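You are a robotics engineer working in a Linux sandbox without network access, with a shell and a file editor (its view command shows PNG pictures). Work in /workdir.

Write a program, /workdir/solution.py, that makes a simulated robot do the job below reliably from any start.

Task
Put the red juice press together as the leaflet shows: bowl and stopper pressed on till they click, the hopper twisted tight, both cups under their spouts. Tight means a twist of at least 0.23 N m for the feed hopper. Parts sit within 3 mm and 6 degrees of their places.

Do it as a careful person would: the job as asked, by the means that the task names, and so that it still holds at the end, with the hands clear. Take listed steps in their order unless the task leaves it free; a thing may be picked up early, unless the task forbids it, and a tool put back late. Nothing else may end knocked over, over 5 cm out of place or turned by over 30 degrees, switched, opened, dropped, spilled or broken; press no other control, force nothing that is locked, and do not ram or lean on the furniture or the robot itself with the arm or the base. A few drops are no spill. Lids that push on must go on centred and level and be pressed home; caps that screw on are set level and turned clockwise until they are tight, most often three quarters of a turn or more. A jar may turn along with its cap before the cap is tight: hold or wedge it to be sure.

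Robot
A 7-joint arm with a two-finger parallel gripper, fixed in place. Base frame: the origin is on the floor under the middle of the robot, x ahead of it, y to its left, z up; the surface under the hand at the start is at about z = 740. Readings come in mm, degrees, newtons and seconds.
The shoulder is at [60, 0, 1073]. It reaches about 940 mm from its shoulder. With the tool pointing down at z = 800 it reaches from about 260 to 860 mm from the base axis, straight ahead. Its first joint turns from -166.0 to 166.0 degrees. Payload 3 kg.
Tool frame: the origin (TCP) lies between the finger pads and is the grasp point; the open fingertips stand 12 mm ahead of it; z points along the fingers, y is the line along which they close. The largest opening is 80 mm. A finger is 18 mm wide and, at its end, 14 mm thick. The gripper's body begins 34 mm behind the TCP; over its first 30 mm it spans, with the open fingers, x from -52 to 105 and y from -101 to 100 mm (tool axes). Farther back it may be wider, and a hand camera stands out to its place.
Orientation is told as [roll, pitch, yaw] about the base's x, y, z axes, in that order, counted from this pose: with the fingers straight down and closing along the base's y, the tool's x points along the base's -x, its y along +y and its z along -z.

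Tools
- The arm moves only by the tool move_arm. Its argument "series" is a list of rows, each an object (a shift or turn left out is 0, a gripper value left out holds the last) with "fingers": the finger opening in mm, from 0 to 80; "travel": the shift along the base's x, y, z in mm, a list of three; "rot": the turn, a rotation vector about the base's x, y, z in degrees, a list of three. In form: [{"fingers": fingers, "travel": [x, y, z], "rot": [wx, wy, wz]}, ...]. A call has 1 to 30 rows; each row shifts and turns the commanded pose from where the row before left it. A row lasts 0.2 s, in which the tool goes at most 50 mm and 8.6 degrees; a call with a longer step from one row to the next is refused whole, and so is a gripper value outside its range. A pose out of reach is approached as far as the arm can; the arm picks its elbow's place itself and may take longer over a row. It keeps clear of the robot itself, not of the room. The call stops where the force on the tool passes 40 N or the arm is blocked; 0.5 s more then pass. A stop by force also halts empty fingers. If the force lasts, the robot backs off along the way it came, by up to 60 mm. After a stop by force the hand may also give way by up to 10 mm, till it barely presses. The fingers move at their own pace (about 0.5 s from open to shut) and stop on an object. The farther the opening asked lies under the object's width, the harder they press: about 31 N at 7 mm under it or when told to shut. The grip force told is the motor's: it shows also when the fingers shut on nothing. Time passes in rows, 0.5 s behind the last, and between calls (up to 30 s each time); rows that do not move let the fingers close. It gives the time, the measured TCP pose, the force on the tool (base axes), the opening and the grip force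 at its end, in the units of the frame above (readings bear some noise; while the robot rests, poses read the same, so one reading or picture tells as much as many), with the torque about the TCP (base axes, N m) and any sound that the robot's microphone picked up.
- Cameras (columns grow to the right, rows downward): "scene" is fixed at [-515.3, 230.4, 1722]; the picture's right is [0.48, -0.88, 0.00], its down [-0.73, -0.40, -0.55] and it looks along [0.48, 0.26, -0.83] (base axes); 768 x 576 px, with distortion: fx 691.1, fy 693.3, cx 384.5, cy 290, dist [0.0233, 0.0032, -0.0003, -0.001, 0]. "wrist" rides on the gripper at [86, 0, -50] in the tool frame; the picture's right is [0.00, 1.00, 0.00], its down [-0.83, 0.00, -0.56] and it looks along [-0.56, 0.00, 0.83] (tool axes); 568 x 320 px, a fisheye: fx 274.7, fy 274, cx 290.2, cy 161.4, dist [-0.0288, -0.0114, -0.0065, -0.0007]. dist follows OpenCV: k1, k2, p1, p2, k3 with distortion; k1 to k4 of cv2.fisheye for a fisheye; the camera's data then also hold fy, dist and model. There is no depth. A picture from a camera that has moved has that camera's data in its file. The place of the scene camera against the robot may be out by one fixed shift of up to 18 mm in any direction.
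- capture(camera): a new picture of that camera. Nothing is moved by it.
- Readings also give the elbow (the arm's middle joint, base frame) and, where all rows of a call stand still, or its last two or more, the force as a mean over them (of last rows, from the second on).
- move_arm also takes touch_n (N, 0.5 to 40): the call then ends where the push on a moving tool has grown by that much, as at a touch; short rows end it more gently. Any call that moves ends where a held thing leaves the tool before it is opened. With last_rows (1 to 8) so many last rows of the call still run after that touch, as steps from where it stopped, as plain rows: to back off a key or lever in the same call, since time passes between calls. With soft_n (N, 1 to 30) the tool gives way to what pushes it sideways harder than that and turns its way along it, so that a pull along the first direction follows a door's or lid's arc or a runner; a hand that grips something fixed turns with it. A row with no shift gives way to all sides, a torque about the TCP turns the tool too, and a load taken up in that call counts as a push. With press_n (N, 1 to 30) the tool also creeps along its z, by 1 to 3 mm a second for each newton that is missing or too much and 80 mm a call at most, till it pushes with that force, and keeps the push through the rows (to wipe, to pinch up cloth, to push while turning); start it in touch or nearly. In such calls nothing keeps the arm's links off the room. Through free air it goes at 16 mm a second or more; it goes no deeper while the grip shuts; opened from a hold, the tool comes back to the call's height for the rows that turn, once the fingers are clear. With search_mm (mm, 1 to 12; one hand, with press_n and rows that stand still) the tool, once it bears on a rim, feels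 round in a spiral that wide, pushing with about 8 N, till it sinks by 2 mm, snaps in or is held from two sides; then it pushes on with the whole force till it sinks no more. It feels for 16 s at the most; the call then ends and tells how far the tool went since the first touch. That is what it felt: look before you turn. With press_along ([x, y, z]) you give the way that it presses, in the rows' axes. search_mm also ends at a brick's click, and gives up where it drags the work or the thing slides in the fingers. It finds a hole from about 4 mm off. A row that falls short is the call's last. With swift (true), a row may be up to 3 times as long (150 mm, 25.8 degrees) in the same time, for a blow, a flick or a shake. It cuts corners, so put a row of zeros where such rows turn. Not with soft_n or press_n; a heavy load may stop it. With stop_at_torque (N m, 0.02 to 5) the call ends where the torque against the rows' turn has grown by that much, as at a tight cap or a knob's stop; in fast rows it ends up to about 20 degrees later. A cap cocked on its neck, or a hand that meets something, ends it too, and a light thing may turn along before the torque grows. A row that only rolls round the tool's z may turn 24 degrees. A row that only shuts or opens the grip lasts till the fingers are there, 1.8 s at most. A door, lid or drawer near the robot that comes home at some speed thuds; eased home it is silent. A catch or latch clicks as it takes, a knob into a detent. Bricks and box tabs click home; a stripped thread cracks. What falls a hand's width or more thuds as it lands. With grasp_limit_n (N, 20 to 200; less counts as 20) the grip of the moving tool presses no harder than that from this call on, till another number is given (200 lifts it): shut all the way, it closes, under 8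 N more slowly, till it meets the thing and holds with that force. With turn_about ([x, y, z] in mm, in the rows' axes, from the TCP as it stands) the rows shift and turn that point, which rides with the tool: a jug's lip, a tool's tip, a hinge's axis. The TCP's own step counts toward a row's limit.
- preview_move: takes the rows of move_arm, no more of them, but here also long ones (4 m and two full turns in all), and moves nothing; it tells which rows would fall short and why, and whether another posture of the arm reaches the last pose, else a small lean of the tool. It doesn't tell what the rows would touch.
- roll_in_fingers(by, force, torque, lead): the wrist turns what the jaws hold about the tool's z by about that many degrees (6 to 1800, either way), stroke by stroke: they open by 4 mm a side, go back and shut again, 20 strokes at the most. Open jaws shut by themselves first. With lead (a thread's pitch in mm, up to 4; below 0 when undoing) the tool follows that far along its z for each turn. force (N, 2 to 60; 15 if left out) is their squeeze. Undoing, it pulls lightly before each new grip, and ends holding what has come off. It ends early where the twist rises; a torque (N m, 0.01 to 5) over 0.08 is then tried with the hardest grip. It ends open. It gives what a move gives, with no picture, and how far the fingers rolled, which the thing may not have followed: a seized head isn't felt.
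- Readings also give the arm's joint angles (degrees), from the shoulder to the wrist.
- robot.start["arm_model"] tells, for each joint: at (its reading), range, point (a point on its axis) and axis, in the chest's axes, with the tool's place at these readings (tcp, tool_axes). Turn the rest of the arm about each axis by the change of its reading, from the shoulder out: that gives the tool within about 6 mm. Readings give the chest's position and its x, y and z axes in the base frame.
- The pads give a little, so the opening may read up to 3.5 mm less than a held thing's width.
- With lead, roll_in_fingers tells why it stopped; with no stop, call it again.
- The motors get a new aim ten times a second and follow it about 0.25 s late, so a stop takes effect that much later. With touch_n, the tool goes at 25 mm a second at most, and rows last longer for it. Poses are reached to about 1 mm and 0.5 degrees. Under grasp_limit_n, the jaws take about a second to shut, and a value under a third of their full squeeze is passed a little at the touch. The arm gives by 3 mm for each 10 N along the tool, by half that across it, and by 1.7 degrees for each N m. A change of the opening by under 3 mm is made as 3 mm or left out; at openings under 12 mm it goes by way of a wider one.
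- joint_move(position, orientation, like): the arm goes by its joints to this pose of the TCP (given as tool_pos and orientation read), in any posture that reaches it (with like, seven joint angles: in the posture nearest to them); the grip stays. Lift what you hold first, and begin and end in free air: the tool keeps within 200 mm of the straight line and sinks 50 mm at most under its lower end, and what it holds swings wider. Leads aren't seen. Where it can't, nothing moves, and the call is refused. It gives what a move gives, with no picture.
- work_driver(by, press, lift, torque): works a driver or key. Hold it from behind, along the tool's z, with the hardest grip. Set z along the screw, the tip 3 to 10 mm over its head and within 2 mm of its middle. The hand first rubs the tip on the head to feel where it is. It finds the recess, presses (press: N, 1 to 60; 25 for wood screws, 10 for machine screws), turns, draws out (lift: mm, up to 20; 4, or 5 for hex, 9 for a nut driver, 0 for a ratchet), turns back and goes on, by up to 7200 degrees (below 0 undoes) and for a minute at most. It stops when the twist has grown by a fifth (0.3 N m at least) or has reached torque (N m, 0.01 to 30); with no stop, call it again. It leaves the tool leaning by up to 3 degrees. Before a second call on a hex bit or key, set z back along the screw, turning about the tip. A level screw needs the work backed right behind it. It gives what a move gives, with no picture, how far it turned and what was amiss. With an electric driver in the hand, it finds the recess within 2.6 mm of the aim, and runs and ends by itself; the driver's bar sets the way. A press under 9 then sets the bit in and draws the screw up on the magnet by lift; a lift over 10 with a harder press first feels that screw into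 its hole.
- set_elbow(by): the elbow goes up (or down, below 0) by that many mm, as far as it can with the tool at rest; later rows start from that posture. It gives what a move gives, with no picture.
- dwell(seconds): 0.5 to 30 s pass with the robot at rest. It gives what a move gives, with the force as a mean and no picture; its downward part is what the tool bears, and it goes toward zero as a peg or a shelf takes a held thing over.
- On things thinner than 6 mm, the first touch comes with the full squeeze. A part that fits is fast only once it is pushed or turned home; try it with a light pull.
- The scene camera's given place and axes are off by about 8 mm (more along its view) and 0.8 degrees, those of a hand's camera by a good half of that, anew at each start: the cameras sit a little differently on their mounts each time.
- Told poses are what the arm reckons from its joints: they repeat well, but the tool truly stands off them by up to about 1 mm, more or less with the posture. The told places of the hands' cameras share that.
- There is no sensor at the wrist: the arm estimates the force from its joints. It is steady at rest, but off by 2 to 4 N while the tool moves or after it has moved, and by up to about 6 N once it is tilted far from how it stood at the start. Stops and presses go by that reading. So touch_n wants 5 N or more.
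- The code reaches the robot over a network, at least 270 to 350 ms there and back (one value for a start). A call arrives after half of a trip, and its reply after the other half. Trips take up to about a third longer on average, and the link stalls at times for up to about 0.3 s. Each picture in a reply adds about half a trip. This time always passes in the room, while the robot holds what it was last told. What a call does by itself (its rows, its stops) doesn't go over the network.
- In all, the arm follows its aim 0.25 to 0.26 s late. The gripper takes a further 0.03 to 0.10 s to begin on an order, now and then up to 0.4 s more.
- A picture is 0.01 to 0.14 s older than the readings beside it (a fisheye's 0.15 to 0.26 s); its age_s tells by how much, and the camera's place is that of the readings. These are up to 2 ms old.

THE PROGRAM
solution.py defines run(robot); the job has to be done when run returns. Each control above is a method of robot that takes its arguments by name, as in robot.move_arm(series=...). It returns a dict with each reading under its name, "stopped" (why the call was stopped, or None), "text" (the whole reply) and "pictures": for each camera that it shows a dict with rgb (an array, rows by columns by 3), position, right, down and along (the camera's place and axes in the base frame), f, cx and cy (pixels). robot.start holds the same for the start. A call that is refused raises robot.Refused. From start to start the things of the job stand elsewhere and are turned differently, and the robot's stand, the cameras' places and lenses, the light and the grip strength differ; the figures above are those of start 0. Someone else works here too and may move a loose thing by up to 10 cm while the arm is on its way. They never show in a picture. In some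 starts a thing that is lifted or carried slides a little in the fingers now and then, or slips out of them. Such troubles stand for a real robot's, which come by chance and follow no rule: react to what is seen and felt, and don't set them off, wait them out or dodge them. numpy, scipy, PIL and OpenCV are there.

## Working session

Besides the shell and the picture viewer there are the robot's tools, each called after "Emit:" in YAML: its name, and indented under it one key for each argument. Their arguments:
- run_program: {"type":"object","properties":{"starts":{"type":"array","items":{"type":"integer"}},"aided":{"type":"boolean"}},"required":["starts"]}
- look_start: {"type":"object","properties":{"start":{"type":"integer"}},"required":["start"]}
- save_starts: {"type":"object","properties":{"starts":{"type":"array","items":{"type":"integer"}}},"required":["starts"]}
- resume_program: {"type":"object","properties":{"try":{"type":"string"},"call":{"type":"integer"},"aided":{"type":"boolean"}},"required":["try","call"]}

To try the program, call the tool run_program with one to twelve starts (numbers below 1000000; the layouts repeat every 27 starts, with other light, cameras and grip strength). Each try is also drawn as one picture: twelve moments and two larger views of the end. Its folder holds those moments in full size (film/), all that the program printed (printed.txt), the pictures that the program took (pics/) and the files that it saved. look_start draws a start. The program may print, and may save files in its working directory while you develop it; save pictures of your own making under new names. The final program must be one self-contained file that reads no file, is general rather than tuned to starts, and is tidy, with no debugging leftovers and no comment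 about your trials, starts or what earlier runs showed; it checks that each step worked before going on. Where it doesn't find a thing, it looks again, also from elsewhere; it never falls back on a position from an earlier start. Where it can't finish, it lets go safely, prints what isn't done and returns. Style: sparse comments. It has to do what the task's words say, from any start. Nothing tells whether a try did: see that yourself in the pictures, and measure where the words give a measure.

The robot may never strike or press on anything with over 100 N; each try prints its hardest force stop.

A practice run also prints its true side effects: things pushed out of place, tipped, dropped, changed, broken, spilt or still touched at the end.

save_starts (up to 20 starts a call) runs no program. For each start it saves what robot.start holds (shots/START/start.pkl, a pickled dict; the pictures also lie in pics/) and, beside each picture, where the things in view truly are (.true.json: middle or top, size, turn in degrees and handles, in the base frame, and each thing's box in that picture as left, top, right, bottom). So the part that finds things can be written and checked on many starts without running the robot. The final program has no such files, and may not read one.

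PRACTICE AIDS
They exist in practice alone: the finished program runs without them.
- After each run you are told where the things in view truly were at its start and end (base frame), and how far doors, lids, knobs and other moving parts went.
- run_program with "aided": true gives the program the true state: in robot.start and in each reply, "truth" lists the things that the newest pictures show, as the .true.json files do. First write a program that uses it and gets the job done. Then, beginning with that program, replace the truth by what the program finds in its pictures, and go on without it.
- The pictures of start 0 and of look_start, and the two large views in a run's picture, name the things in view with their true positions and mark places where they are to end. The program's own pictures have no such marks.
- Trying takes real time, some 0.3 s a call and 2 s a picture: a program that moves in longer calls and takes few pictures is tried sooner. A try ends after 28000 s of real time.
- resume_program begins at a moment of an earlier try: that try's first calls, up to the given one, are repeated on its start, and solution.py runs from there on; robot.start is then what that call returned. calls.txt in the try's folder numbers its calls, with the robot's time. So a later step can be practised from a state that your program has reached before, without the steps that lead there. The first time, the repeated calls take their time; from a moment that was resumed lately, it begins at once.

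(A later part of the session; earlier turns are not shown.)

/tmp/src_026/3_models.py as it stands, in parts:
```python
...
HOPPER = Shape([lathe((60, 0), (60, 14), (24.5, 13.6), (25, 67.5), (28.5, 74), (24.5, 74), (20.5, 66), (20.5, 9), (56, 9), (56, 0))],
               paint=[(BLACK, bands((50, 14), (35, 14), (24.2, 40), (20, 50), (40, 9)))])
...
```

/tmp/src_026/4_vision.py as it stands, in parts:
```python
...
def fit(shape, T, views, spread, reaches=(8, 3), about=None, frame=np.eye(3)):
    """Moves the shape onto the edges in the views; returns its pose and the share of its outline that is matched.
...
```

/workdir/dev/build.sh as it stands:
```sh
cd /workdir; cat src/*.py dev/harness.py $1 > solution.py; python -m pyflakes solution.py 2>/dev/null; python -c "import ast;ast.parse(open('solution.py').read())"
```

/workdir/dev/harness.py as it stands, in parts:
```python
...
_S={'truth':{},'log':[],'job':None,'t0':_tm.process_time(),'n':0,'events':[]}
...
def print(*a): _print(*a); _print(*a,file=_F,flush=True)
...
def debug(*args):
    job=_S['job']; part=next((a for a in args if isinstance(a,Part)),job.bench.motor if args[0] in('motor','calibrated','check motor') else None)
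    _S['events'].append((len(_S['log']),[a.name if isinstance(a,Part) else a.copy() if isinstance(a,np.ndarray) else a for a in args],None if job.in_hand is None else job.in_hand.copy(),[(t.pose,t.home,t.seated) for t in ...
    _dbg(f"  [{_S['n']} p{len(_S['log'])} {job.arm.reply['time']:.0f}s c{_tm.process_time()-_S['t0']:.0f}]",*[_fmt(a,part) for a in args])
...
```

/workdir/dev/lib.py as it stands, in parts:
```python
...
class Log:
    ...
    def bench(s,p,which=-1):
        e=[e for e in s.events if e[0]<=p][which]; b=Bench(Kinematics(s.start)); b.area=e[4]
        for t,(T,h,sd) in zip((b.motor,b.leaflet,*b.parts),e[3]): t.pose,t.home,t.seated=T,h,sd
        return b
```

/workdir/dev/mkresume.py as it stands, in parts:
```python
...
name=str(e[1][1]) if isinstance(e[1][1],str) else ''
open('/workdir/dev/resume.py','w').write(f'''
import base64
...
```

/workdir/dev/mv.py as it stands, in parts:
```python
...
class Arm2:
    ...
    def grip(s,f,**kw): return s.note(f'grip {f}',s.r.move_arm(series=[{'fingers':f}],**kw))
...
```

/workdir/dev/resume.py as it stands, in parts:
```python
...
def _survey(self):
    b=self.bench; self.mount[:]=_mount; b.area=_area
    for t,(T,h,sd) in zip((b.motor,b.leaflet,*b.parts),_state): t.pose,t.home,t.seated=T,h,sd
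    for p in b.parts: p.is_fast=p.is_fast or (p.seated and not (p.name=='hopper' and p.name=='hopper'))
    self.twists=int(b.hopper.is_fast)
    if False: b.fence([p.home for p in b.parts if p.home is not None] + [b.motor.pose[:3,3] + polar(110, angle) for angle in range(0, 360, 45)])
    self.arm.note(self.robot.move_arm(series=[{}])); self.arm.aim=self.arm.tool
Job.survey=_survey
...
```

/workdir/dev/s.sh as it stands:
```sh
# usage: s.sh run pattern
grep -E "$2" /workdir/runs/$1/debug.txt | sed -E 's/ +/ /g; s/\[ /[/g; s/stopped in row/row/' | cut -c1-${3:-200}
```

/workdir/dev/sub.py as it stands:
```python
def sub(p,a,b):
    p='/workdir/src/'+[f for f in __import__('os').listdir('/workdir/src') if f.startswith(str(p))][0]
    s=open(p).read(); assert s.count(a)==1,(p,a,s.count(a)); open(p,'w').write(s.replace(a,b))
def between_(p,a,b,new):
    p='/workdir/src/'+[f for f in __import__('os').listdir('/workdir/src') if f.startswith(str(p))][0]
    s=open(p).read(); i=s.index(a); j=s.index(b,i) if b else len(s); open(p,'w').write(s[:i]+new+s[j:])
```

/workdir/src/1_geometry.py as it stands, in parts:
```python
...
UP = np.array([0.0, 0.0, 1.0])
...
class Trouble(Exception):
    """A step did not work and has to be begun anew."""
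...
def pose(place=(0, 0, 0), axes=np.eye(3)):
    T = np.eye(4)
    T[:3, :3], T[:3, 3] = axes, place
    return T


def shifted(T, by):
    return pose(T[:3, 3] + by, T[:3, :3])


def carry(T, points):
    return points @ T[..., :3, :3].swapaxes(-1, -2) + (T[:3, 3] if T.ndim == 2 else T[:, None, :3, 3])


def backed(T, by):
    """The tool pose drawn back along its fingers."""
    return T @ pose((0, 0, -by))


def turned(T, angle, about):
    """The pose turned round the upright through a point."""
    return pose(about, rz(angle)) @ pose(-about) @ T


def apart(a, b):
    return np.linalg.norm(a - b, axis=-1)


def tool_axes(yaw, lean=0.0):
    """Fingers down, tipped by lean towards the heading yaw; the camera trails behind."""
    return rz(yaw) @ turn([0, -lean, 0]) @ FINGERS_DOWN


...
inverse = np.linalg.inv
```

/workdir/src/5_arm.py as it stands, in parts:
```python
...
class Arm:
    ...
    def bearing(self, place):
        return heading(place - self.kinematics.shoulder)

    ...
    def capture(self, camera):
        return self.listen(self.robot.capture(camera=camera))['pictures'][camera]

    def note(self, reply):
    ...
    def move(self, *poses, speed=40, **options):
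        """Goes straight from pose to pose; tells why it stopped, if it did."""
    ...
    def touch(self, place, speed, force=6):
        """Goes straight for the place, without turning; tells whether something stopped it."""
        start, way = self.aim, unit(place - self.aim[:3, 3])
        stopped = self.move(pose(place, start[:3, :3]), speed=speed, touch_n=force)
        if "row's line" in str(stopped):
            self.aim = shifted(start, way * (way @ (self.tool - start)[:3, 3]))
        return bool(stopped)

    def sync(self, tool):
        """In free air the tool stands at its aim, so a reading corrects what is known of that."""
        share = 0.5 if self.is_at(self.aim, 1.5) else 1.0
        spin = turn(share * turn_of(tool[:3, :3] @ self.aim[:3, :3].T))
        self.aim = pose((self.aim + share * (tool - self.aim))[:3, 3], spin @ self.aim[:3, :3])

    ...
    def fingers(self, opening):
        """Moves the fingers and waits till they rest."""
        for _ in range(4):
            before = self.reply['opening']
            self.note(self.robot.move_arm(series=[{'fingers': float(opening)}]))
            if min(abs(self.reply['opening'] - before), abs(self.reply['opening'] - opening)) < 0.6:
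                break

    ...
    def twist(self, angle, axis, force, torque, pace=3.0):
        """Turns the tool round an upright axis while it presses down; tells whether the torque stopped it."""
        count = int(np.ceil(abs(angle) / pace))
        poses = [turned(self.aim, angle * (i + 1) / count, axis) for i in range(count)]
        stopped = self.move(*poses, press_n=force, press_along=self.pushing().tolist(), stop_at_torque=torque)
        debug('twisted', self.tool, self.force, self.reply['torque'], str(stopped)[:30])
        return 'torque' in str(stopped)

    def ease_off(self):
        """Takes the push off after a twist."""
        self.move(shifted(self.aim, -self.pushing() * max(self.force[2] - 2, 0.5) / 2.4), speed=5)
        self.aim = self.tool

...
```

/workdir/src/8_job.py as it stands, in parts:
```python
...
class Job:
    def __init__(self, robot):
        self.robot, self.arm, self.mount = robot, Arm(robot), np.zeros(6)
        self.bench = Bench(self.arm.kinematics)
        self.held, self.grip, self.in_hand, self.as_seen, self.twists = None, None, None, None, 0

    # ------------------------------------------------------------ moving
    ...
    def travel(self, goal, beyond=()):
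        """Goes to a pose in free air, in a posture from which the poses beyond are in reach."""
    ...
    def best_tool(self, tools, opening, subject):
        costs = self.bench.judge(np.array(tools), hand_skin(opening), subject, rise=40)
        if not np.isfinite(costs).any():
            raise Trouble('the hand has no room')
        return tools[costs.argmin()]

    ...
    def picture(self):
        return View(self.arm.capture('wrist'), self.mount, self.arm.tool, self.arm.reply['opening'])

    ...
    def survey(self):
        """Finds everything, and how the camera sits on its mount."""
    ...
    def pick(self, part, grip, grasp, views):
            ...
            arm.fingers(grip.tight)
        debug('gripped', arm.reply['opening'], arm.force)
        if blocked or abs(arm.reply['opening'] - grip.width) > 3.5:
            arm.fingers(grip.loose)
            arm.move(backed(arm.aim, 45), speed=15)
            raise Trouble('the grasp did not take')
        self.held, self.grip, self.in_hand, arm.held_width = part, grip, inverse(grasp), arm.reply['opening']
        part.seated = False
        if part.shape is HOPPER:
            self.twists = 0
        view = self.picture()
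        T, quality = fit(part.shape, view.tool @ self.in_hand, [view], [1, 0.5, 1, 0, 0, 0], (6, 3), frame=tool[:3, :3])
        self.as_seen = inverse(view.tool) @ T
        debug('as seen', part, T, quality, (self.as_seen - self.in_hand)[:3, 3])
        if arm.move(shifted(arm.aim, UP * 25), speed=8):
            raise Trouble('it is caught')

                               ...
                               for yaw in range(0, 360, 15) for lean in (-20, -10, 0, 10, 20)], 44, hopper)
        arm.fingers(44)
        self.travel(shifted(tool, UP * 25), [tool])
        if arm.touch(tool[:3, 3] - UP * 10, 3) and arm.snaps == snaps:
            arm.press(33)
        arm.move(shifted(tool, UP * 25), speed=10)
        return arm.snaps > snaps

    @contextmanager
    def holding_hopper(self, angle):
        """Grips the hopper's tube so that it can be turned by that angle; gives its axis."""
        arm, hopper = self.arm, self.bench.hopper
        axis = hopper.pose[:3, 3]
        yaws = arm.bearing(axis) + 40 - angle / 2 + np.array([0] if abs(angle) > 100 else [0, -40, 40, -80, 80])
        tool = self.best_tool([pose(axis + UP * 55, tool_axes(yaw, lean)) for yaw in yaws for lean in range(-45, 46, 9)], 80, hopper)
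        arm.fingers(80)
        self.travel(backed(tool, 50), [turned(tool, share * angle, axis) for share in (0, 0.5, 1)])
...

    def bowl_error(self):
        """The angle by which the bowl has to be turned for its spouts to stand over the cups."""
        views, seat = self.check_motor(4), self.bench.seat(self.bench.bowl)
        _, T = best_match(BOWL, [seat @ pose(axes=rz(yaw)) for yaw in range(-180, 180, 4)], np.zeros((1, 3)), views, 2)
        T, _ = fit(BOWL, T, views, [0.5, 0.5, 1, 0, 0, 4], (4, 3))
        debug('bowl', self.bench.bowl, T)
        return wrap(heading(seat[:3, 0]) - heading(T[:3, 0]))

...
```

```bash
cd /workdir; for r in 019_start26 019_start28 019_start33 019_start36 022_start26 024_start36 035_start54 035_start71 042_start61 042_start62; do echo "== $r"; grep -B2 -m1 "HEARD.*pop" runs/$r/debug.txt | sed -E 's/ +/ /g' | cut -c1-150; done; echo; echo stoppers; grep -H -B3 "inserted stopper" runs/*/debug.txt | sed -E 's/ +/ /g; s/runs.//; s/.debug.txt//' | grep -E "pressed|HEARD" | cut -c1-130
```

```text
== 019_start26
 [310 p75 525s c39] inspect hopper <[365.3 482.5 947.3] [ -0.3 -0.1 -142.4] err[ 0.4 -0.4 0.3] tilt 0/0> 0.64 <[-0.1 0. -0.1] [ 0. 0. -0.]> <[365.3 48
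 [310 p75 525s c39] motor <[366.6 483.2 740. ] [ 0. -0. 37.3] err[1. 0.7 0. ] tilt 0/0 yaw 0.3> 0.55 [0.62 0.38 0.05]
 HEARD pop 312
== 019_start28
 [356 p82 588s c41] inspect hopper <[433. 443.7 947.9] [ -0.3 0.2 -104.3] err[0.2 0.7 0.9] tilt 0/0> 0.63 <[0.1 0. 0.1] [ 0. -0.1 -0.1]> <[433. 443.6 
 [356 p82 588s c41] motor <[433.8 444.4 741.3] [ 0. -0. 135.5] err[-0.2 1.7 1.3] tilt 0/0 yaw 0.5> 0.58 [ 0.28 0.98 -0. ]
 HEARD pop 358
== 019_start33
 [306 p75 495s c39] inspect hopper <[412. 510.9 946.7] [ -0.1 0.2 135.1] err[ 0. -1. -0.3] tilt 0/0> 0.73 <[ 0.1 0. -0. ] [ 0. 0. -0.]> <[412.1 510.9 
 [306 p75 495s c39] motor <[412.7 511.5 739.9] [ -0. 0. -45.] err[ 0.6 -0.6 -0.1] tilt 0/0 yaw 0.0> 0.56 [ 0.42 -0.42 0.06]
 HEARD pop 308
== 019_start36
 [430 p84 702s c40] inspect hopper <[376. 607.1 946.7] [ -0.2 -0.3 109.7] err[-0.2 -0.9 -0.3] tilt 0/1> 0.69 <[ 0. 0. -0.] [ 0. -0. -0.]> <[376. 607.2
 [430 p84 702s c40] motor <[376. 606.8 740. ] [ -0. -0. -40.1] err[-0.4 -0.9 0. ] tilt 0/0 yaw -0.1> 0.59 [ 0.42 -0.34 0.06]
 HEARD pop 432
== 022_start26
 [50 p10 568s c3] gripped 48.60 [ 0. -0.3 -1.4] [-0.01, 0.05, 0.06]
 [51 p10 573s c3] twisted <[366.1 483. 963.6] [132.8 -0.1 0. ]> [-0.3 0.2 8. ] [-0.01, 0.23, 0.2] None
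 HEARD pop 52
== 024_start36
 [726 p158 1266s c72] locate stopper <[547.1 568.7 739.8] [-0. 0. -0.1] err[ 3.1 -1.3 1.8] tilt 0/90> 0.15
 [726 p158 1266s c72] plan True 17 0.00 10.00 <[546. 568. 764.2] [29.9 5. -8.7]> <[296.3 593.7 881.4] [ 4.8 0.8 -10. ]>
 HEARD pop 730
== 035_start54
 [383 p87 664s c81] verify hopper <[ 65. 514.8 912.6] [ 0. -0. 0.5] err[-0.1 -0.3 -2.4] tilt 0/0> 0.57 True
 [387 p88 668s c82] hopper hopper <[ 66.1 515. 913.6] [-0. -0. 0.5] err[ 1.1 -0. -1.4] tilt 0/0> 0.77
 HEARD pop 390
== 035_start71
 [511 p106 898s c90] gripped 18.00 [0.7 3.9 0.3]
 [512 p107 898s c90] as seen stopper <[ 534.4 -381.4 854.8] [ -0.5 0.3 136.1] err[ -0.7 -0.3 -12.2] tilt 0/171> 0.30 [ 0.43 -0.28 0.18]
 HEARD pop 513
== 042_start61
 [330 p78 606s c72] verify hopper <[ 37. 581.6 913.7] [-0.1 -0.1 -6.4] err[-1. -0.3 -1.3] tilt 0/0> 0.44 True
 [334 p79 611s c72] hopper hopper <[ 37.5 582. 914.1] [-0. -0. -6.4] err[-0.5 -0. -0.9] tilt 0/0> 0.69
 HEARD pop 339
== 042_start62
 [521 p115 969s c101] inspect stopper <[458.5 488.9 889.8] [ -0. -0.1 -96. ] err[ 0.5 -1.1 -0.2] tilt 0/1> 0.41 0.47 [-0. -0.06 0.95]
 [521 p115 969s c101] motor <[444.8 567.5 739.3] [ 0. -0. 50.] err[ 0.5 0.1 -0.7] tilt 0/0 yaw -0.0> 0.47 [ 0.01 -0.07 -0.13]
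 HEARD snap, pop 523

stoppers
022_start26- HEARD snap 752
026_start1- [612 p120 1070s c78] pressed -1.40 [-3.6 -3.3 31.1] False
026_start3- HEARD snap 440
026_start3- [440 p101 738s c65] pressed -0.90 [-0.3 -3.5 23.9] True
026_start4- HEARD snap 409
026_start4- [409 p94 696s c56] pressed -1.30 [-1.8 -6. 22.9] True
035_start54- HEARD snap 715
035_start54- [715 p138 1217s c114] pressed -1.20 [ 0.9 -7.7 20.3] True
035_start71- [476 p99 838s c85] pressed -0.80 [-4.7 3.6 33.8] False
041_start71- HEARD snap 173
041_start71- [173 p35 990s c33] pressed -1.30 [-6.5 2.9 23.3] True
042_start62- HEARD snap, pop 523
042_start64- HEARD snap 456
042_start64- [456 p103 784s c99] pressed -1.50 [ 1.3 -2.1 23. ] True
042_start65- HEARD snap 435
042_start65- [435 p101 793s c95] pressed -1.50 [-1. 0. 20.5] True
042_start83- HEARD snap 467
042_start83- [467 p104 860s c97] pressed -1.30 [-6. -6.2 25.8] True
```

```bash
cd /workdir; grep -n -B12 -A3 -m1 "pop" runs/042_start62/trace.txt | sed -E 's/ +/ /g; s/move_arm//; s/feed |hopper \[[^]]*\] [-0-9]*\/[0-9]*//' | cut -c1-260
```

```text
grep: runs/042_start62/trace.txt: No such file or directory
```

```bash
cd /workdir; grep -A6 -m1 "HEARD.*pop" runs/042_start62/debug.txt | sed -E 's/ +/ /g' | cut -c1-200; for r in 042_start64 042_start65 042_start83 026_start3; do grep -B4 "inserted stopper" runs/$r/debug.txt | grep lowered| sed -E 's/ +/ /g' | cut -c1-200; done; ls runs/042_start62; sed -n '520,526p' runs/042_start62/calls.txt | cut -c1-300
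```

```text
 HEARD snap, pop 523
 [523 p115 974s c101] lowered 3.11 [ 0.4 -0.1 -5.8] True
 [524 p115 976s c101] lowered 0.52 [-0.5 -2.1 2.1] True
 [524 p115 976s c101] inserted stopper <[459.4 488.5 857. ] [ 0.3 0.6 -95.9] err[ 0.4 -0.6 -1. ] tilt 1/0> 0.52
 [536 p118 994s c102] check motor <[445. 567.4 739.6] [ 0. -0. 50.] err[ 0.7 0.1 -0.4] tilt 0/0 yaw -0.0> 0.54
 [536 p118 994s c103] on press stopper <[458.7 488.9 856.7] [-0. 0.1 50. ] err[-0.3 -0. -1.3] tilt 0/0> 0.62 0.49
 [536 p118 994s c103] on press stopper <[458.7 488.1 856.8] [-2.8 1.5 50. ] err[-0.2 -0.3 -1.2] tilt 3/0> 0.61 0.34
 [452 p103 779s c99] lowered 0.38 [0.8 0.4 2.1] True
 [431 p101 788s c95] lowered 1.08 [1.1 2.2 1.6] True
 [462 p104 854s c97] lowered 0.97 [-2.4 1.7 1.9] True
calls.txt
debug.txt
film
film.png
log2.pkl
pics
printed.txt
solution.py
520 969.2 s move_arm
521 969.7 s capture
522 971.3 s move_arm
523 974.0 s move_arm
524 976.0 s move_arm
525 977.5 s move_arm
526 979.2 s move_arm
```

```bash
cd /workdir; sed -n '330,345p' runs/042_start61/calls.txt | cut -c1-250; grep -A8 -m1 "hopper hopper" runs/042_start61/debug.txt | sed -E 's/ +/ /g' | cut -c1-200; cat runs/052_start61/debug.txt | sed -E 's/ +/ /g' | cut -c1-260
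```

```text
330 606.1 s capture
331 608.4 s move_arm
332 608.9 s preview_move
333 610.6 s move_arm
334 610.9 s capture
335 612.2 s move_arm
336 615.2 s move_arm
337 616.4 s move_arm
338 618.0 s move_arm
339 619.6 s move_arm
340 620.9 s move_arm
341 622.0 s move_arm
342 628.1 s move_arm
343 629.1 s move_arm
344 630.9 s move_arm
345 632.7 s move_arm
 [334 p79 611s c72] hopper hopper <[ 37.5 582. 914.1] [-0. -0. -6.4] err[-0.5 -0. -0.9] tilt 0/0> 0.69
 HEARD pop 339
 [341 p79 622s c72] gripped 48.70 [-0.7 0.1 0.2] [0.05, -0.13, 0.13]
 [342 p79 628s c72] twisted <[ 37.4 581.1 963.7] [134.3 -0.1 -0.2]> [-0.9 -1. 6.4] [-0.1, -0.13, 0.16] None
 [358 p83 652s c73] check motor <[ 37. 581.4 739.2] [-0. -0. -6.4] err[-1. -0.4 -0.8] tilt 0/0 yaw 0.6> 0.45
 [358 p83 652s c74] bowl bowl <[ 37.1 581.6 836.6] [-0. -0. -6.9] err[-1.3 0.7 -1.4] tilt 0/0 yaw 0.1>
 [363 p84 662s c75] hopper hopper <[ 37.3 581.2 911.2] [-0. -0. -6.4] err[-0.7 0.2 -0.8] tilt 0/0> 0.69
 [370 p84 673s c75] gripped 48.70 [-0.5 0.9 -0.9] [-0.07, 0.05, -0.05]
 STOP stopped in row 2: the force on the tool passed its limit at 40 N (the readings are from af 384
20 0 43.1 [-1.5 -3.1 19.4] [0 0 0] [2 2 0] [0 0 0] [ 3 2 -1] [ 3 2 -1] 48.7 [-0.37, 0.04, 0.05] ([36.0, 570.0, 879.0], -7.0, [38.0, 582.0, 952.0])
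20 1 42.9 [ 0.2 -0.4 18.6] [0 0 0] [0 0 0] [ 0 2 -1] [ 0 3 -1] [ 0 3 -1] 48.7 [-0.4, 0.08, 0.1] ([36.0, 570.0, 879.0], -7.0, [38.0, 582.0, 952.0])
20 -1 42.8 [-1.2 -0.4 19.5] [0 0 0] [ 1 -1 -2] [ 1 -1 -2] [ 1 -1 -2] [ 1 -1 -2] 48.7 [-0.28, -0.07, 0.03] ([36.0, 570.0, 879.0], -7.0, [38.0, 582.0, 952.0])
 HEARD pop 57
20 2 43.0 [ 0.2 0.1 19.4] [0 0 0] [0 0 0] [-3 2 -2] [-4 4 -2]P [-4 4 -2]P 48.7 [-0.42, -0.25, 0.0] ([37.0, 570.0, 879.0], -7.0, [38.0, 581.0, 951.0])
Not done: bowl, hopper, pusher, stopper
```

```bash
cd /workdir; for r in 042_start61 042_start62 042_start64 042_start65 042_start83 042_start98 035_start54; do echo $r; grep "as seen" runs/$r/debug.txt | sed -E 's/ +/ /g; s/.*as seen ([a-z ]*) <.*> /\1 /' | head -9 | tr '\n' ';'; echo; done
```

```text
042_start61
juice cup 0.47 [0.4 0.06 0. ];pulp cup 0.71 [-0.39 0.16 -0.6 ];bowl 0.39 [-0.07 0.18 -0.55];wiper cage 0.54 [-0.35 -0.14 -0.47];strainer 0.61 [0.85 0.15 0.54];auger 0.53 [-0.06 0.04 -0.51];hopper 0.73 [-0.23 0.16 0. ];
042_start62
juice cup 0.47 [-0.13 0.11 0.69];pulp cup 0.76 [-0.4 0.17 -0.14];bowl 0.37 [-0.21 0.19 -1.03];wiper cage 0.72 [-0.01 0.25 0.13];strainer 0.63 [-0.31 0.19 0.15];auger 0.52 [ 0.49 0.18 -0.45];hopper 0.72 [ 0.69 -0.2 0.15];pusher 0.56 [-0.25 0.07 0.6 ];stopper 0.63 [-1.31 0.15 -0.2 ];
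042_start64
juice cup 0.45 [-0.14 0.13 -1.48];pulp cup 0.76 [ 0.48 -0.14 -0.04];bowl 0.34 [-0.52 -0.15 -1.2 ];wiper cage 0.63 [-0.39 -0.07 -0.45];strainer 0.61 [-0.46 -0.15 0.04];auger 0.55 [-0.12 0.03 -0.52];auger 0.44 [0.21 0.1 0.23];hopper 0.75 [0.62 0.01 0.06];pusher 0.65 [-0.41 -0.01 -0.36];
042_start65
juice cup 0.48 [ 0.07 -0.08 -0.53];pulp cup 0.63 [0.2 0.23 0.54];bowl 0.27 [-0.46 0.48 -0.67];wiper cage 0.60 [-0.88 0.43 -1.03];strainer 0.56 [-0.05 0.01 -0.32];auger 0.50 [0.1 0.13 0.09];hopper 0.66 [-0.18 0.47 0.74];pusher 0.53 [-1. 0.17 -0.28];stopper 0.58 [-0.78 0.29 0.03];
042_start83
juice cup 0.50 [-0.06 0.28 -0.69];pulp cup 0.64 [-0.65 0.36 0.35];bowl 0.42 [ 0.34 0.31 -0.08];wiper cage 0.55 [ 0.12 -0.16 1.12];strainer 0.51 [-0.18 0.2 -0.01];auger 0.45 [0.84 0.27 0.22];hopper 0.68 [0.54 0.08 0.18];pusher 0.55 [-0.07 -0.15 0.7 ];stopper 0.61 [-0.79 0.12 0.35];
042_start98
juice cup 0.37 [-0.24 0.37 0.76];pulp cup 0.67 [0.59 0.35 0.37];bowl 0.37 [-0.25 0.1 0.05];wiper cage 0.69 [-0.24 0.31 0.24];strainer 0.62 [-0.14 0.35 0.59];auger 0.50 [ 0.2 -0.09 0.09];hopper 0.70 [-0.03 0.19 0.36];pusher 0.56 [-0.51 0.17 0.59];stopper 0.37 [-1.21 0.04 -0.68];
035_start54
juice cup 0.57 [-0.31 0.01 0.48];pulp cup 0.71 [-0.52 0.03 -0.26];bowl 0.46 [ 0.43 -0.09 0.21];wiper cage 0.62 [-0.59 0.2 -0.54];strainer 0.67 [-0.24 0.05 -0.49];auger 0.60 [-0.43 -0. 0.05];auger 0.63 [ 0.21 -0. 0.35];hopper 0.71 [-0.19 0.05 -0.04];pusher 0.70 [-0.72 -0.15 0.38];
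```

```bash
cd /workdir; cat dev/sub.py; python - <<'E'
exec(open('/workdir/dev/sub.py').read())
between_(8,'    @contextmanager','    def bowl_error','''    def centre_fingers(self):
        """Shifts the open fingers till the hopper's tube is midway between them."""
        for _ in range(4):
            view = self.picture()
            T, _ = fit(HOPPER, self.bench.hopper.pose, [view], [1, 1, 1, 0, 0, 0], (4, 3))
            off = np.clip((inverse(view.tool) @ T)[1, 3] - self.squint, -2, 2)
            debug('centre', off, _)
            if abs(off) < 0.2:
                break
            self.arm.move(shifted(self.arm.aim, view.tool[:3, 1] * off))

    @contextmanager
    def holding_hopper(self, angle):
        """Grips the hopper's tube so that it can be turned by that angle; gives its axis."""
        arm, hopper = self.arm, self.bench.hopper
        axis = hopper.pose[:3, 3]
        yaws = arm.bearing(axis) + 40 - angle / 2 + np.array([0] if abs(angle) > 100 else [0, -40, 40])
        tool = self.best_tool([pose(axis + UP * 55, tool_axes(yaw, lean)) for yaw in yaws for lean in range(-45, 46, 9)], 80, hopper)
        arm.fingers(80)
        self.travel(backed(tool, 50), [turned(tool, share * angle, axis) for share in (0, 0.5, 1)])
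        view = self.picture()
        arm.sync(view.tool)
        T, quality = fit(HOPPER, hopper.pose, [view], [1, 1, 2, 0, 0, 0], (6, 3))
        debug('hopper', hopper, T, quality)
        if quality < 0.3 or apart(T[:2, 3], axis[:2]) > 3:
            hopper.seated = False
            raise Trouble('the hopper is not on the bowl')
        tool = shifted(tool, (T[:3, 3] - axis) * [0.6, 0.6, 0])
        arm.move(backed(tool, 45))
        if arm.touch(tool[:3, 3], 5):
            arm.move(backed(tool, 50), speed=12)
            raise Trouble('the fingers do not go round the hopper')
        # Fingers that shut off centre or at full speed knock the bowl out of its catch.
        self.centre_fingers()
        f0 = arm.force
        for opening in (56, 52, 49, 46, 0):
            arm.fingers(opening)
        debug('gripped', arm.reply['opening'], arm.force - f0, arm.reply['torque'])
        try:
            yield arm.aim[:3, 3]
        finally:
            arm.ease_off()
            arm.fingers(80)
            arm.sync(arm.tool)
            arm.move(backed(arm.aim, 50), speed=12)

''')
sub(8,'''        self.held, self.grip, self.in_hand, self.as_seen, self.twists = None, None, None, None, 0
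''','''        self.held, self.grip, self.in_hand, self.as_seen = None, None, None, None
        self.twists, self.squint = 0, 0.0
''')
sub(8,'''        if part.shape is HOPPER:
            self.twists = 0
        view''','''        view''')
sub(8,'''        debug('as seen',''','''        if part.shape is HOPPER:
            self.twists, self.squint = 0, np.clip(carry(self.as_seen, UP * grip.height)[1], -0.5, 0.5)
        debug('as seen',''')
E
python dev/mkresume.py 042_start61 "verify hopper" 0
cat >> dev/resume.py <<'E'
def _assemble(self):
    self.survey(); arm=self.arm; self.squint=0.16
    for i,a in enumerate((-160,-100,0,60,-160,-40,100,-160,20,-120)):
        with self.holding_hopper(a) as axis: pass
        if arm.popped: print('popped',i); return
Job.assemble=_assemble
E
sh dev/build.sh dev/resume.py
```

```text
def sub(p,a,b):
    p='/workdir/src/'+[f for f in __import__('os').listdir('/workdir/src') if f.startswith(str(p))][0]
    s=open(p).read(); assert s.count(a)==1,(p,a,s.count(a)); open(p,'w').write(s.replace(a,b))
def between_(p,a,b,new):
    p='/workdir/src/'+[f for f in __import__('os').listdir('/workdir/src') if f.startswith(str(p))][0]
    s=open(p).read(); i=s.index(a); j=s.index(b,i) if b else len(s); open(p,'w').write(s[:i]+new+s[j:])
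  [330 p78 606s c72] verify hopper <[ 37.  581.6 913.7] [-0.1 -0.1 -6.4] err[-1.  -0.3 -1.3] tilt 0/
```

Emit:
resume_program:
  try: "042_start61"
  call: 330
  aided: true

```text
start 61: the program ran to its end; ended at 855 s after 198 calls; force stops 0; side effects: none; picture: runs/053_start61/film.png
truly, at the start (base frame, mm): juicer motor middle [35.0, 555.0, 804.0], turned -7.0 degrees; juice cup middle [-264.0, 353.0, 784.0], turned -86.0 degrees; pulp cup middle [371.0, 363.0, 784.0], turned -33.0 degrees; wiper cage middle [-380.0, 421.0, 782.0], turned 57.0 degrees; strainer basket middle [506.0, 457.0, 782.0], turned -2.0 degrees; auger middle [380.0, 446.0, 784.0], turned -94.0 degrees; pusher middle [253.0, 572.0, 788.0], turned -80.0 degrees; juicing bowl middle [-344.0, 628.0, 789.0], turned 19.0 degrees; feed hopper middle [473.0, 630.0, 785.0], turned 119.0 degrees; spout stopper middle [-178.0, 457.0, 759.0], turned -66.0 degrees; white draining board middle [345.0, 527.0, 744.0], turned -1.0 degrees; teal draining board middle [-275.0, 515.0, 744.0], turned 1.0 degrees
truly, at the end (base frame, mm): juicer motor middle [35.0, 555.0, 804.0], turned -7.0 degrees; juice cup middle [-39.0, 508.0, 788.0], turned 81.0 degrees; pulp cup middle [96.0, 493.0, 788.0], turned 98.0 degrees; strainer basket middle [38.0, 581.0, 880.0], turned 156.0 degrees; pusher middle [253.0, 572.0, 788.0], turned -80.0 degrees; juicing bowl middle [36.0, 570.0, 879.0], turned -7.0 degrees; feed hopper middle [38.0, 582.0, 952.0], turned -148.0 degrees; spout stopper middle [-178.0, 457.0, 759.0], turned -66.0 degrees; juicer leaflet middle [-219.0, 836.0, 873.0], turned 0.0 degrees; white draining board middle [345.0, 527.0, 744.0], turned -1.0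 degrees; teal draining board middle [-275.0, 515.0, 744.0], turned 1.0 degrees
Not done: hopper, pusher, stopper
```

```bash
cd /workdir; sh dev/s.sh 053_start61 "centre|gripped|HEARD|popped|STOP" 100 | sed -E 's/^ ?\[[^]]*\]//' | tr '\n' ';' | sed 's/gripped/\ngripped/g'
```

```text
 centre -0.42 0.66; centre -0.41 0.65; centre 0.58 0.65; centre -0.45 0.64; 
gripped 48.70 [-0.1 0.1 -0.3] [-0.01, 0.03, -0.04]; centre -0.07 0.66; 
gripped 48.40 [0.2 -0.1 -0.1] [0.0, 0.05, 0.11]; centre -0.13 0.69; 
gripped 48.00 [0.1 -0.3 -0.2] [0.02, -0.03, 0.02]; centre 0.35 0.72; centre 0.33 0.73; centre -0.54 0.71; centre -0.52 0.72; 
gripped 48.70 [-0.7 -1.2 -1.5] [0.1, -0.08, 0.13]; centre -0.55 0.64; centre 0.46 0.64; centre -0.61 0.64; centre 0.42 0.65; 
gripped 48.70 [-0.2 -0.4 0.8] [0.12, -0.19, -0.01]; centre 0.23 0.66; centre 0.14 0.66; 
gripped 48.40 [-0.1 -0.2 0. ] [-0.05, -0.18, -0.01]; centre 0.29 0.70; centre 0.23 0.69; centre 0.21 0.68; centre 0.24 0.69; 
gripped 48.70 [2.5 -2.8 1. ] [-0.08, -0.08, 0.01]; centre -0.46 0.66; centre -0.40 0.65; centre 0.60 0.64; centre -0.46 0.67; 
gripped 48.70 [-0.3 2.1 -1.3] [-0.29, -0.12, 0.07]; centre 0.24 0.69; centre 0.21 0.69; centre 0.20 0.69; centre -0.74 0.70; 
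gripped 48.70 [0.1 0.2 0. ] [-0.07, -0.05, 0.05]; centre -0.06 0.69; 
gripped 48.70 [-0.2 -0.3 0. ] [-0.22, 0.05, -0.03];
```

```bash
cd /workdir; sed -n '4,16p' runs/053_start61/trace.txt | sed -E 's/ +/ /g; s/move_arm//; s/ bowl .*//' | cut -c1-200;  grep -n "move_arm {} \[" runs/053_start61/trace.txt | sed -E 's/ +/ /g; s/move_arm//; s/ bowl .*//; s/ F .*//' | sed -n '60,75p' | cut -c1-200
```

```text
6  {} [ 0.5 -0.3 -4.9] t612.6 [37.2, 581.4, 1011.4] [-0.1, -0.1, -147.7] F [-0.9, 1.0, -1.6] [-0.07, -0.07, 0.01] o 79.4 g
7  {'touch_n': 6} [ 0. 0. -45.] t615.5 [37.9, 581.3, 966.1] [-0.2, -0.1, -147.8] F [-1.6, 0.2, -0.2] [-0.07, -0.31, 0.01] o 79.4 g
9  {} [-0.2 0.4 0. ] t617.2 [37.7, 581.3, 966.4] [-0.2, -0.1, -147.8] F [-1.5, 0.3, -0.3] [-0.07, -0.3, 0.01] o 79.4 g
11  {} [-0.2 0.3 0. ] t618.9 [36.7, 582.1, 966.1] [-0.2, -0.1, -147.8] F [-1.3, 1.4, -1.1] [-0.19, -0.26, -0.02] o 79.4 g
13  {} [ 0.3 -0.5 -0. ] t620.6 [37.7, 581.5, 966.2] [-0.2, -0.1, -147.8] F [-0.7, 0.0, -0.1] [-0.05, -0.07, -0.04] o 79.4 g
15  {} [-0.2 0.4 0. ] t622.3 [37.0, 582.1, 966.4] [-0.2, -0.1, -147.8] F [-1.1, 0.4, -2.3] [0.02, 0.01, -0.03] o 79.4 g
16  {} [0 0 0] t623.5 [37.1, 582.1, 966.5] [-0.2, -0.1, -147.8] F [-1.1, 0.3, -2.3] [0.03, 0.01, -0.03] o 55.5 g
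17  {} [0 0 0] t625.2 [37.1, 582.1, 966.5] [-0.2, -0.1, -147.8] F [-1.0, 0.3, -2.3] [0.03, 0.02, -0.03] o 51.5 g
18  {} [0 0 0] t626.3 [37.3, 581.8, 966.5] [-0.1, -0.1, -147.8] F [-0.6, -0.7, -2.5] [-0.04, 0.01, -0.04] o 49.0 g
19  {} [0 0 0] t627.6 [37.3, 581.8, 966.5] [-0.1, -0.1, -147.8] F [-0.9, 0.5, -2.7] [-0.01, 0.01, -0.03] o 49.0 g
20  {} [0 0 0] t628.7 [37.3, 581.8, 966.5] [-0.1, -0.1, -147.8] F [-1.2, 0.5, -2.6] [-0.01, 0.03, -0.04] o 48.7 g
21  {} [-0. 0. 0.2] t629.8 [37.3, 581.8, 966.5] [-0.1, -0.1, -147.8] F [-1.1, 0.5, -2.6] [-0.02, 0.02, -0.04] o 48.7 g
22  {} [0 0 0] t631.0 [37.3, 581.8, 966.4] [-0.1, -0.1, -147.8] F [-1.2, 0.5, -2.7] [-0.02, 0.02, -0.03] o 79.7 g
65:88  {} [-0.3 0.5 -0. ] t715.0 [36.7, 582.1, 966.6] [0.1, -0.1, -147.8]
66:90  {} [ 0.2 -0.4 0. ] t716.7 [36.8, 582.1, 966.6] [0.1, -0.1, -147.8]
67:91  {} [0 0 0] t718.0 [36.8, 582.1, 966.6] [0.1, -0.1, -147.8]
68:92  {} [0 0 0] t719.1 [36.8, 582.1, 966.6] [0.1, -0.1, -147.8]
69:93  {} [0 0 0] t720.7 [37.1, 581.7, 966.6] [0.1, -0.1, -147.8]
70:94  {} [0 0 0] t722.1 [37.1, 581.7, 966.6] [0.1, -0.1, -147.8]
71:95  {} [0 0 0] t723.6 [37.1, 581.7, 966.6] [0.1, -0.1, -147.8]
72:96  {} [-0. 0. 0.2] t724.7 [37.1, 581.7, 966.6] [0.1, -0.1, -147.8]
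73:97  {} [0 0 0] t726.0 [37.0, 581.7, 966.6] [0.1, -0.1, -147.8]
74:98  {} [ 0. 0.1 50. ] t727.8 [37.2, 581.8, 1017.0] [0.1, -0.1, -147.8]
75:99  {} [0 0 0] t728.9 [37.1, 581.8, 1016.7] [0.1, -0.1, -147.8]
76:101  {} [-0. -0.6 -0.3] t731.9 [36.8, 580.8, 1016.6] [0.0, -0.1, 152.0]
77:103  {} [ 0.3 0.3 -5.2] t733.7 [37.3, 581.1, 1011.4] [0.1, -0.1, 152.2]
79:106  {} [-0.1 -0.2 -0. ] t738.4 [37.4, 580.9, 966.5] [-0.3, 0.1, 152.2]
80:108  {} [0 0 0] t740.3 [37.4, 580.9, 966.5] [-0.3, 0.1, 152.2]
81:109  {} [0 0 0] t741.5 [37.4, 580.9, 966.5] [-0.3, 0.1, 152.2]
```

```bash
cd /workdir; python - <<'E'
s=open('/workdir/dev/resume.py').read()
s=s[:s.index('def _assemble')]+'''def _assemble(self):
    self.survey(); arm=self.arm; axis=np.array([37.3,581.7,self.bench.hopper.pose[2,3]])
    R=tool_axes(arm.bearing(axis)+120); tool=pose(axis+UP*55,R)
    arm.fingers(80); self.travel(backed(tool,60),[tool])
    for e in (0,0.8,-0.8,1.2,-1.2,1.6,-1.6,2,-2,2.5,-2.5,3,-3):
        t=shifted(tool,R[:,1]*e); arm.move(backed(t,12),speed=10); arm.move(t,speed=5)
        f0,p0=arm.force,arm.tool
        arm.note(self.robot.move_arm(series=[{'fingers':float(w+m)} for w in np.arange(55,49,-0.5) for m in (3.3,0)]))
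        o=arm.reply['opening']; f1=arm.force; P=arm.popped
        arm.fingers(46); arm.fingers(0)
        print(e,'moved',((arm.tool-p0)[:3,3]@R[:,1]).round(2),o,(f1-f0).round(),P,(arm.force-f0).round(),arm.popped,arm.reply['opening'],arm.reply['time'])
        arm.fingers(80); arm.move(backed(t,12),speed=5)
        if arm.popped: return
Job.assemble=_assemble
'''
open('/workdir/dev/resume.py','w').write(s)
E
sh dev/build.sh dev/resume.py
```

```text
(no output)
```

Emit:
resume_program:
  try: "042_start61"
  call: 330

```text
start 61: the program ran to its end; ended at 644 s after 20 calls; force stops 0; side effects: none; picture: runs/054_start61/film.png
truly, at the start (base frame, mm): juicer motor middle [35.0, 555.0, 804.0], turned -7.0 degrees; juice cup middle [-264.0, 353.0, 784.0], turned -86.0 degrees; pulp cup middle [371.0, 363.0, 784.0], turned -33.0 degrees; wiper cage middle [-380.0, 421.0, 782.0], turned 57.0 degrees; strainer basket middle [506.0, 457.0, 782.0], turned -2.0 degrees; auger middle [380.0, 446.0, 784.0], turned -94.0 degrees; pusher middle [253.0, 572.0, 788.0], turned -80.0 degrees; juicing bowl middle [-344.0, 628.0, 789.0], turned 19.0 degrees; feed hopper middle [473.0, 630.0, 785.0], turned 119.0 degrees; spout stopper middle [-178.0, 457.0, 759.0], turned -66.0 degrees; white draining board middle [345.0, 527.0, 744.0], turned -1.0 degrees; teal draining board middle [-275.0, 515.0, 744.0], turned 1.0 degrees
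truly, at the end (base frame, mm): juicer motor middle [35.0, 555.0, 804.0], turned -7.0 degrees; juice cup middle [-39.0, 508.0, 788.0], turned 81.0 degrees; pulp cup middle [96.0, 493.0, 788.0], turned 98.0 degrees; strainer basket middle [38.0, 580.0, 880.0], turned 156.0 degrees; pusher middle [253.0, 572.0, 788.0], turned -80.0 degrees; juicing bowl middle [37.0, 569.0, 879.0], turned -7.0 degrees; feed hopper middle [38.0, 581.0, 951.0], turned -148.0 degrees; spout stopper middle [-178.0, 457.0, 759.0], turned -66.0 degrees; juicer leaflet middle [-219.0, 836.0, 873.0], turned 0.0 degrees; white draining board middle [345.0, 527.0, 744.0], turned -1.0 degrees; teal draining board middle [-275.0, 515.0, 744.0], turned 1.0 degrees
0 moved -0.69 49.3 [-0.  1. -0.] False [ 0.  0. -0.] False 48.7 623.4
0.8 moved -0.05 49.9 [1. 2. 0.] False [1. 1. 0.] True 48.7 639.2
Not done: bowl, hopper, pusher, stopper
```

```bash
cd /workdir; python - <<'E'
s=open('/workdir/dev/resume.py').read()
s=s[:s.index('def _assemble')]+'''def _assemble(self):
    self.survey(); arm=self.arm; axis=np.array([37.3,581.7,self.bench.hopper.pose[2,3]])
    R=tool_axes(arm.bearing(axis)+130); tool=pose(axis+UP*(74+12),R)
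    arm.fingers(44); self.travel(backed(tool,30),[tool]); arm.move(backed(tool,8),speed=5)
    arm.touch(tool[:3,3]-UP*10,1.5)
    arm.note(self.robot.move_arm(series=[{}]*10,press_n=24)); arm.aim=pose(np.r_[axis[:2],arm.tool[2,3]],arm.aim[:3,:3])
    print(arm.force,arm.reply['torque'])
    for i in range(16):
        arm.twist(-10,axis,24,2.0,2.5 if i<7 else 1)
        t=self.arm.capture('wrist'); tr=_S['truth']
        print(i,arm.force,arm.reply['torque'],arm.reply['orientation'][2],tr['feed hopper']['yaw'],tr['feed hopper']['centre'][2],tr['juicing bowl']['yaw'],tr['juicer motor']['yaw'],arm.popped)
    arm.ease_off(); arm.move(shifted(arm.aim,UP*40),speed=5)
Job.assemble=_assemble
'''
open('/workdir/dev/resume.py','w').write(s)
E
sh dev/build.sh dev/resume.py
```

```text
(no output)
```

Emit:
resume_program:
  try: "042_start61"
  call: 330
  aided: true

```text
start 61: the program ran to its end; ended at 671 s after 43 calls; force stops 0; side effects: none; picture: runs/055_start61/film.png
truly, at the start (base frame, mm): juicer motor middle [35.0, 555.0, 804.0], turned -7.0 degrees; juice cup middle [-264.0, 353.0, 784.0], turned -86.0 degrees; pulp cup middle [371.0, 363.0, 784.0], turned -33.0 degrees; wiper cage middle [-380.0, 421.0, 782.0], turned 57.0 degrees; strainer basket middle [506.0, 457.0, 782.0], turned -2.0 degrees; auger middle [380.0, 446.0, 784.0], turned -94.0 degrees; pusher middle [253.0, 572.0, 788.0], turned -80.0 degrees; juicing bowl middle [-344.0, 628.0, 789.0], turned 19.0 degrees; feed hopper middle [473.0, 630.0, 785.0], turned 119.0 degrees; spout stopper middle [-178.0, 457.0, 759.0], turned -66.0 degrees; white draining board middle [345.0, 527.0, 744.0], turned -1.0 degrees; teal draining board middle [-275.0, 515.0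, 744.0], turned 1.0 degrees
truly, at the end (base frame, mm): juicer motor middle [35.0, 555.0, 804.0], turned -7.0 degrees; juice cup middle [-39.0, 508.0, 788.0], turned 80.0 degrees; pulp cup middle [96.0, 493.0, 788.0], turned 98.0 degrees; strainer basket middle [37.0, 580.0, 880.0], turned 150.0 degrees; pusher middle [253.0, 572.0, 788.0], turned -80.0 degrees; juicing bowl middle [34.0, 570.0, 879.0], turned -13.0 degrees; feed hopper middle [37.0, 581.0, 948.0], turned 116.0 degrees; spout stopper middle [-178.0, 457.0, 759.0], turned -66.0 degrees; juicer leaflet middle [-219.0, 836.0, 873.0], turned 0.0 degrees; white draining board middle [345.0, 527.0, 744.0], turned -1.0 degrees; teal draining board middle [-275.0, 515.0, 744.0], turned 1.0 degrees
[-0.3 -7.2 24.7] [-0.34, -0.04, 0.12]
0 [-0.2 -7.7 25.2] [-0.17, -0.14, 0.15] -147.8 -158.0 951.0 -7.0 -7.0 False
1 [ 1.3 -4.4 26.7] [-0.48, -0.18, 0.14] -157.8 -168.0 951.0 -7.0 -7.0 False
2 [ 2.5 -4.3 24.4] [-0.35, 0.0, -0.06] -167.8 -178.0 951.0 -7.0 -7.0 False
3 [ 0.7 -4.9 23.6] [-0.37, -0.14, 0.07] -177.6 173.0 950.0 -7.0 -7.0 False
4 [ 1.6 -6.5 23.4] [-0.36, -0.23, 0.11] 172.0 162.0 950.0 -7.0 -7.0 False
5 [ 5.3 -6.9 25.9] [-0.37, 0.16, 0.06] 162.2 152.0 950.0 -7.0 -7.0 False
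6 [ 1.2 -9.3 24.5] [-0.39, -0.12, 0.24] 152.2 142.0 949.0 -7.0 -7.0 False
7 [ 2.9 -7.1 24. ] [-0.54, 0.08, 0.21] 142.8 133.0 949.0 -7.0 -7.0 False
8 [-0.6 -5.2 24.3] [-0.47, -0.1, 0.36] 132.8 123.0 948.0 -7.0 -7.0 True
9 [ 1.7 -2.5 26.1] [-0.53, -0.05, 0.37] 122.8 121.0 948.0 -8.0 -7.0 True
10 [ 2.2 -0.5 24.2] [-0.13, -0.29, 0.55] 113.3 120.0 948.0 -10.0 -7.0 True
11 [ 3.  -0.9 25.2] [0.04, -0.29, 0.56] 103.1 119.0 948.0 -10.0 -7.0 True
12 [ 3.4  0.9 23.8] [0.09, 0.04, 0.43] 92.9 119.0 948.0 -10.0 -7.0 True
13 [ 4.2 -2.2 26.6] [-0.06, -0.33, 0.41] 83.2 119.0 948.0 -11.0 -7.0 True
14 [ 3.3  1.4 24.6] [-0.08, -0.33, 0.52] 73.4 118.0 948.0 -11.0 -7.0 True
15 [ 2.3  2.4 25.2] [-0.16, -0.46, 0.24] 62.9 117.0 948.0 -13.0 -7.0 True
Not done: bowl, hopper, pusher, stopper
```

```bash
cd /workdir; python - <<'E'
s=open('/workdir/dev/resume.py').read()
s=s[:s.index('def _assemble')]+'''def _assemble(self):
    self.survey(); arm=self.arm; axis=np.array([37.3,581.7,self.bench.hopper.pose[2,3]])
    R=tool_axes(arm.bearing(axis)+120); tool=pose(axis+UP*55,R)
    arm.fingers(80); self.travel(backed(tool,60),[tool])
    for e in (0,0.8,-0.8,1.2,-1.2,1.6,-1.6,2,-2,2.5,-2.5,3,-3):
        t=shifted(tool,R[:,1]*e); arm.move(backed(t,12),speed=10); arm.move(t,speed=5)
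        f0,p0=arm.force,arm.tool; out=[]
        for w in np.r_[55:52:-1,52:45.9:-0.5]:
            arm.note(self.robot.move_arm(series=[{'fingers':float(w+m)} for m in (3.2,0)]))
            if w<52: out.append(f"{arm.reply['opening']}/{(arm.force-f0)@R[:,1]:.0f}"+'P'*arm.popped)
        arm.fingers(0)
        print(e,*out,'moved',((arm.tool-p0)[:3,3]@R[:,1]).round(2),(arm.force-f0).round(),arm.popped,arm.reply['opening'])
        arm.fingers(80); arm.move(backed(t,12),speed=5)
        if arm.popped: return
Job.assemble=_assemble
'''
open('/workdir/dev/resume.py','w').write(s)
E
sh dev/build.sh dev/resume.py
```

```text
(no output)
```

Emit:
resume_program:
  try: "042_start61"
  call: 330

```text
start 61: the program ran to its end; ended at 679 s after 47 calls; force stops 0; side effects: none; picture: runs/056_start61/film.png
truly, at the start (base frame, mm): juicer motor middle [35.0, 555.0, 804.0], turned -7.0 degrees; juice cup middle [-264.0, 353.0, 784.0], turned -86.0 degrees; pulp cup middle [371.0, 363.0, 784.0], turned -33.0 degrees; wiper cage middle [-380.0, 421.0, 782.0], turned 57.0 degrees; strainer basket middle [506.0, 457.0, 782.0], turned -2.0 degrees; auger middle [380.0, 446.0, 784.0], turned -94.0 degrees; pusher middle [253.0, 572.0, 788.0], turned -80.0 degrees; juicing bowl middle [-344.0, 628.0, 789.0], turned 19.0 degrees; feed hopper middle [473.0, 630.0, 785.0], turned 119.0 degrees; spout stopper middle [-178.0, 457.0, 759.0], turned -66.0 degrees; white draining board middle [345.0, 527.0, 744.0], turned -1.0 degrees; teal draining board middle [-275.0, 515.0, 744.0], turned 1.0 degrees
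truly, at the end (base frame, mm): juicer motor middle [35.0, 555.0, 804.0], turned -7.0 degrees; juice cup middle [-39.0, 508.0, 788.0], turned 81.0 degrees; pulp cup middle [96.0, 493.0, 788.0], turned 98.0 degrees; strainer basket middle [38.0, 581.0, 880.0], turned 156.0 degrees; pusher middle [253.0, 572.0, 788.0], turned -80.0 degrees; juicing bowl middle [37.0, 570.0, 879.0], turned -7.0 degrees; feed hopper middle [38.0, 581.0, 951.0], turned -148.0 degrees; spout stopper middle [-178.0, 457.0, 759.0], turned -66.0 degrees; juicer leaflet middle [-219.0, 836.0, 873.0], turned 0.0 degrees; white draining board middle [345.0, 527.0, 744.0], turned -1.0 degrees; teal draining board middle [-275.0, 515.0, 744.0], turned 1.0 degrees
0 51.5/0 50.8/0 50.8/0 49.9/-1 50.2/-0 49.3/-2 48.7/-2 49.0/-1 49.0/-1 49.0/-1 49.0/-1 49.0/-1 moved -0.53 [-0.  1.  5.] False 48.7
0.8 51.8/-0 50.8/-1 50.8/-0 50.2/-2 49.6/-1 49.6/2P 48.7/2P 49.0/2P 49.0/2P 49.0/2P 49.0/2P 49.0/2P moved -0.6 [ 1. -2.  1.] True 48.7
Not done: bowl, hopper, pusher, stopper
```

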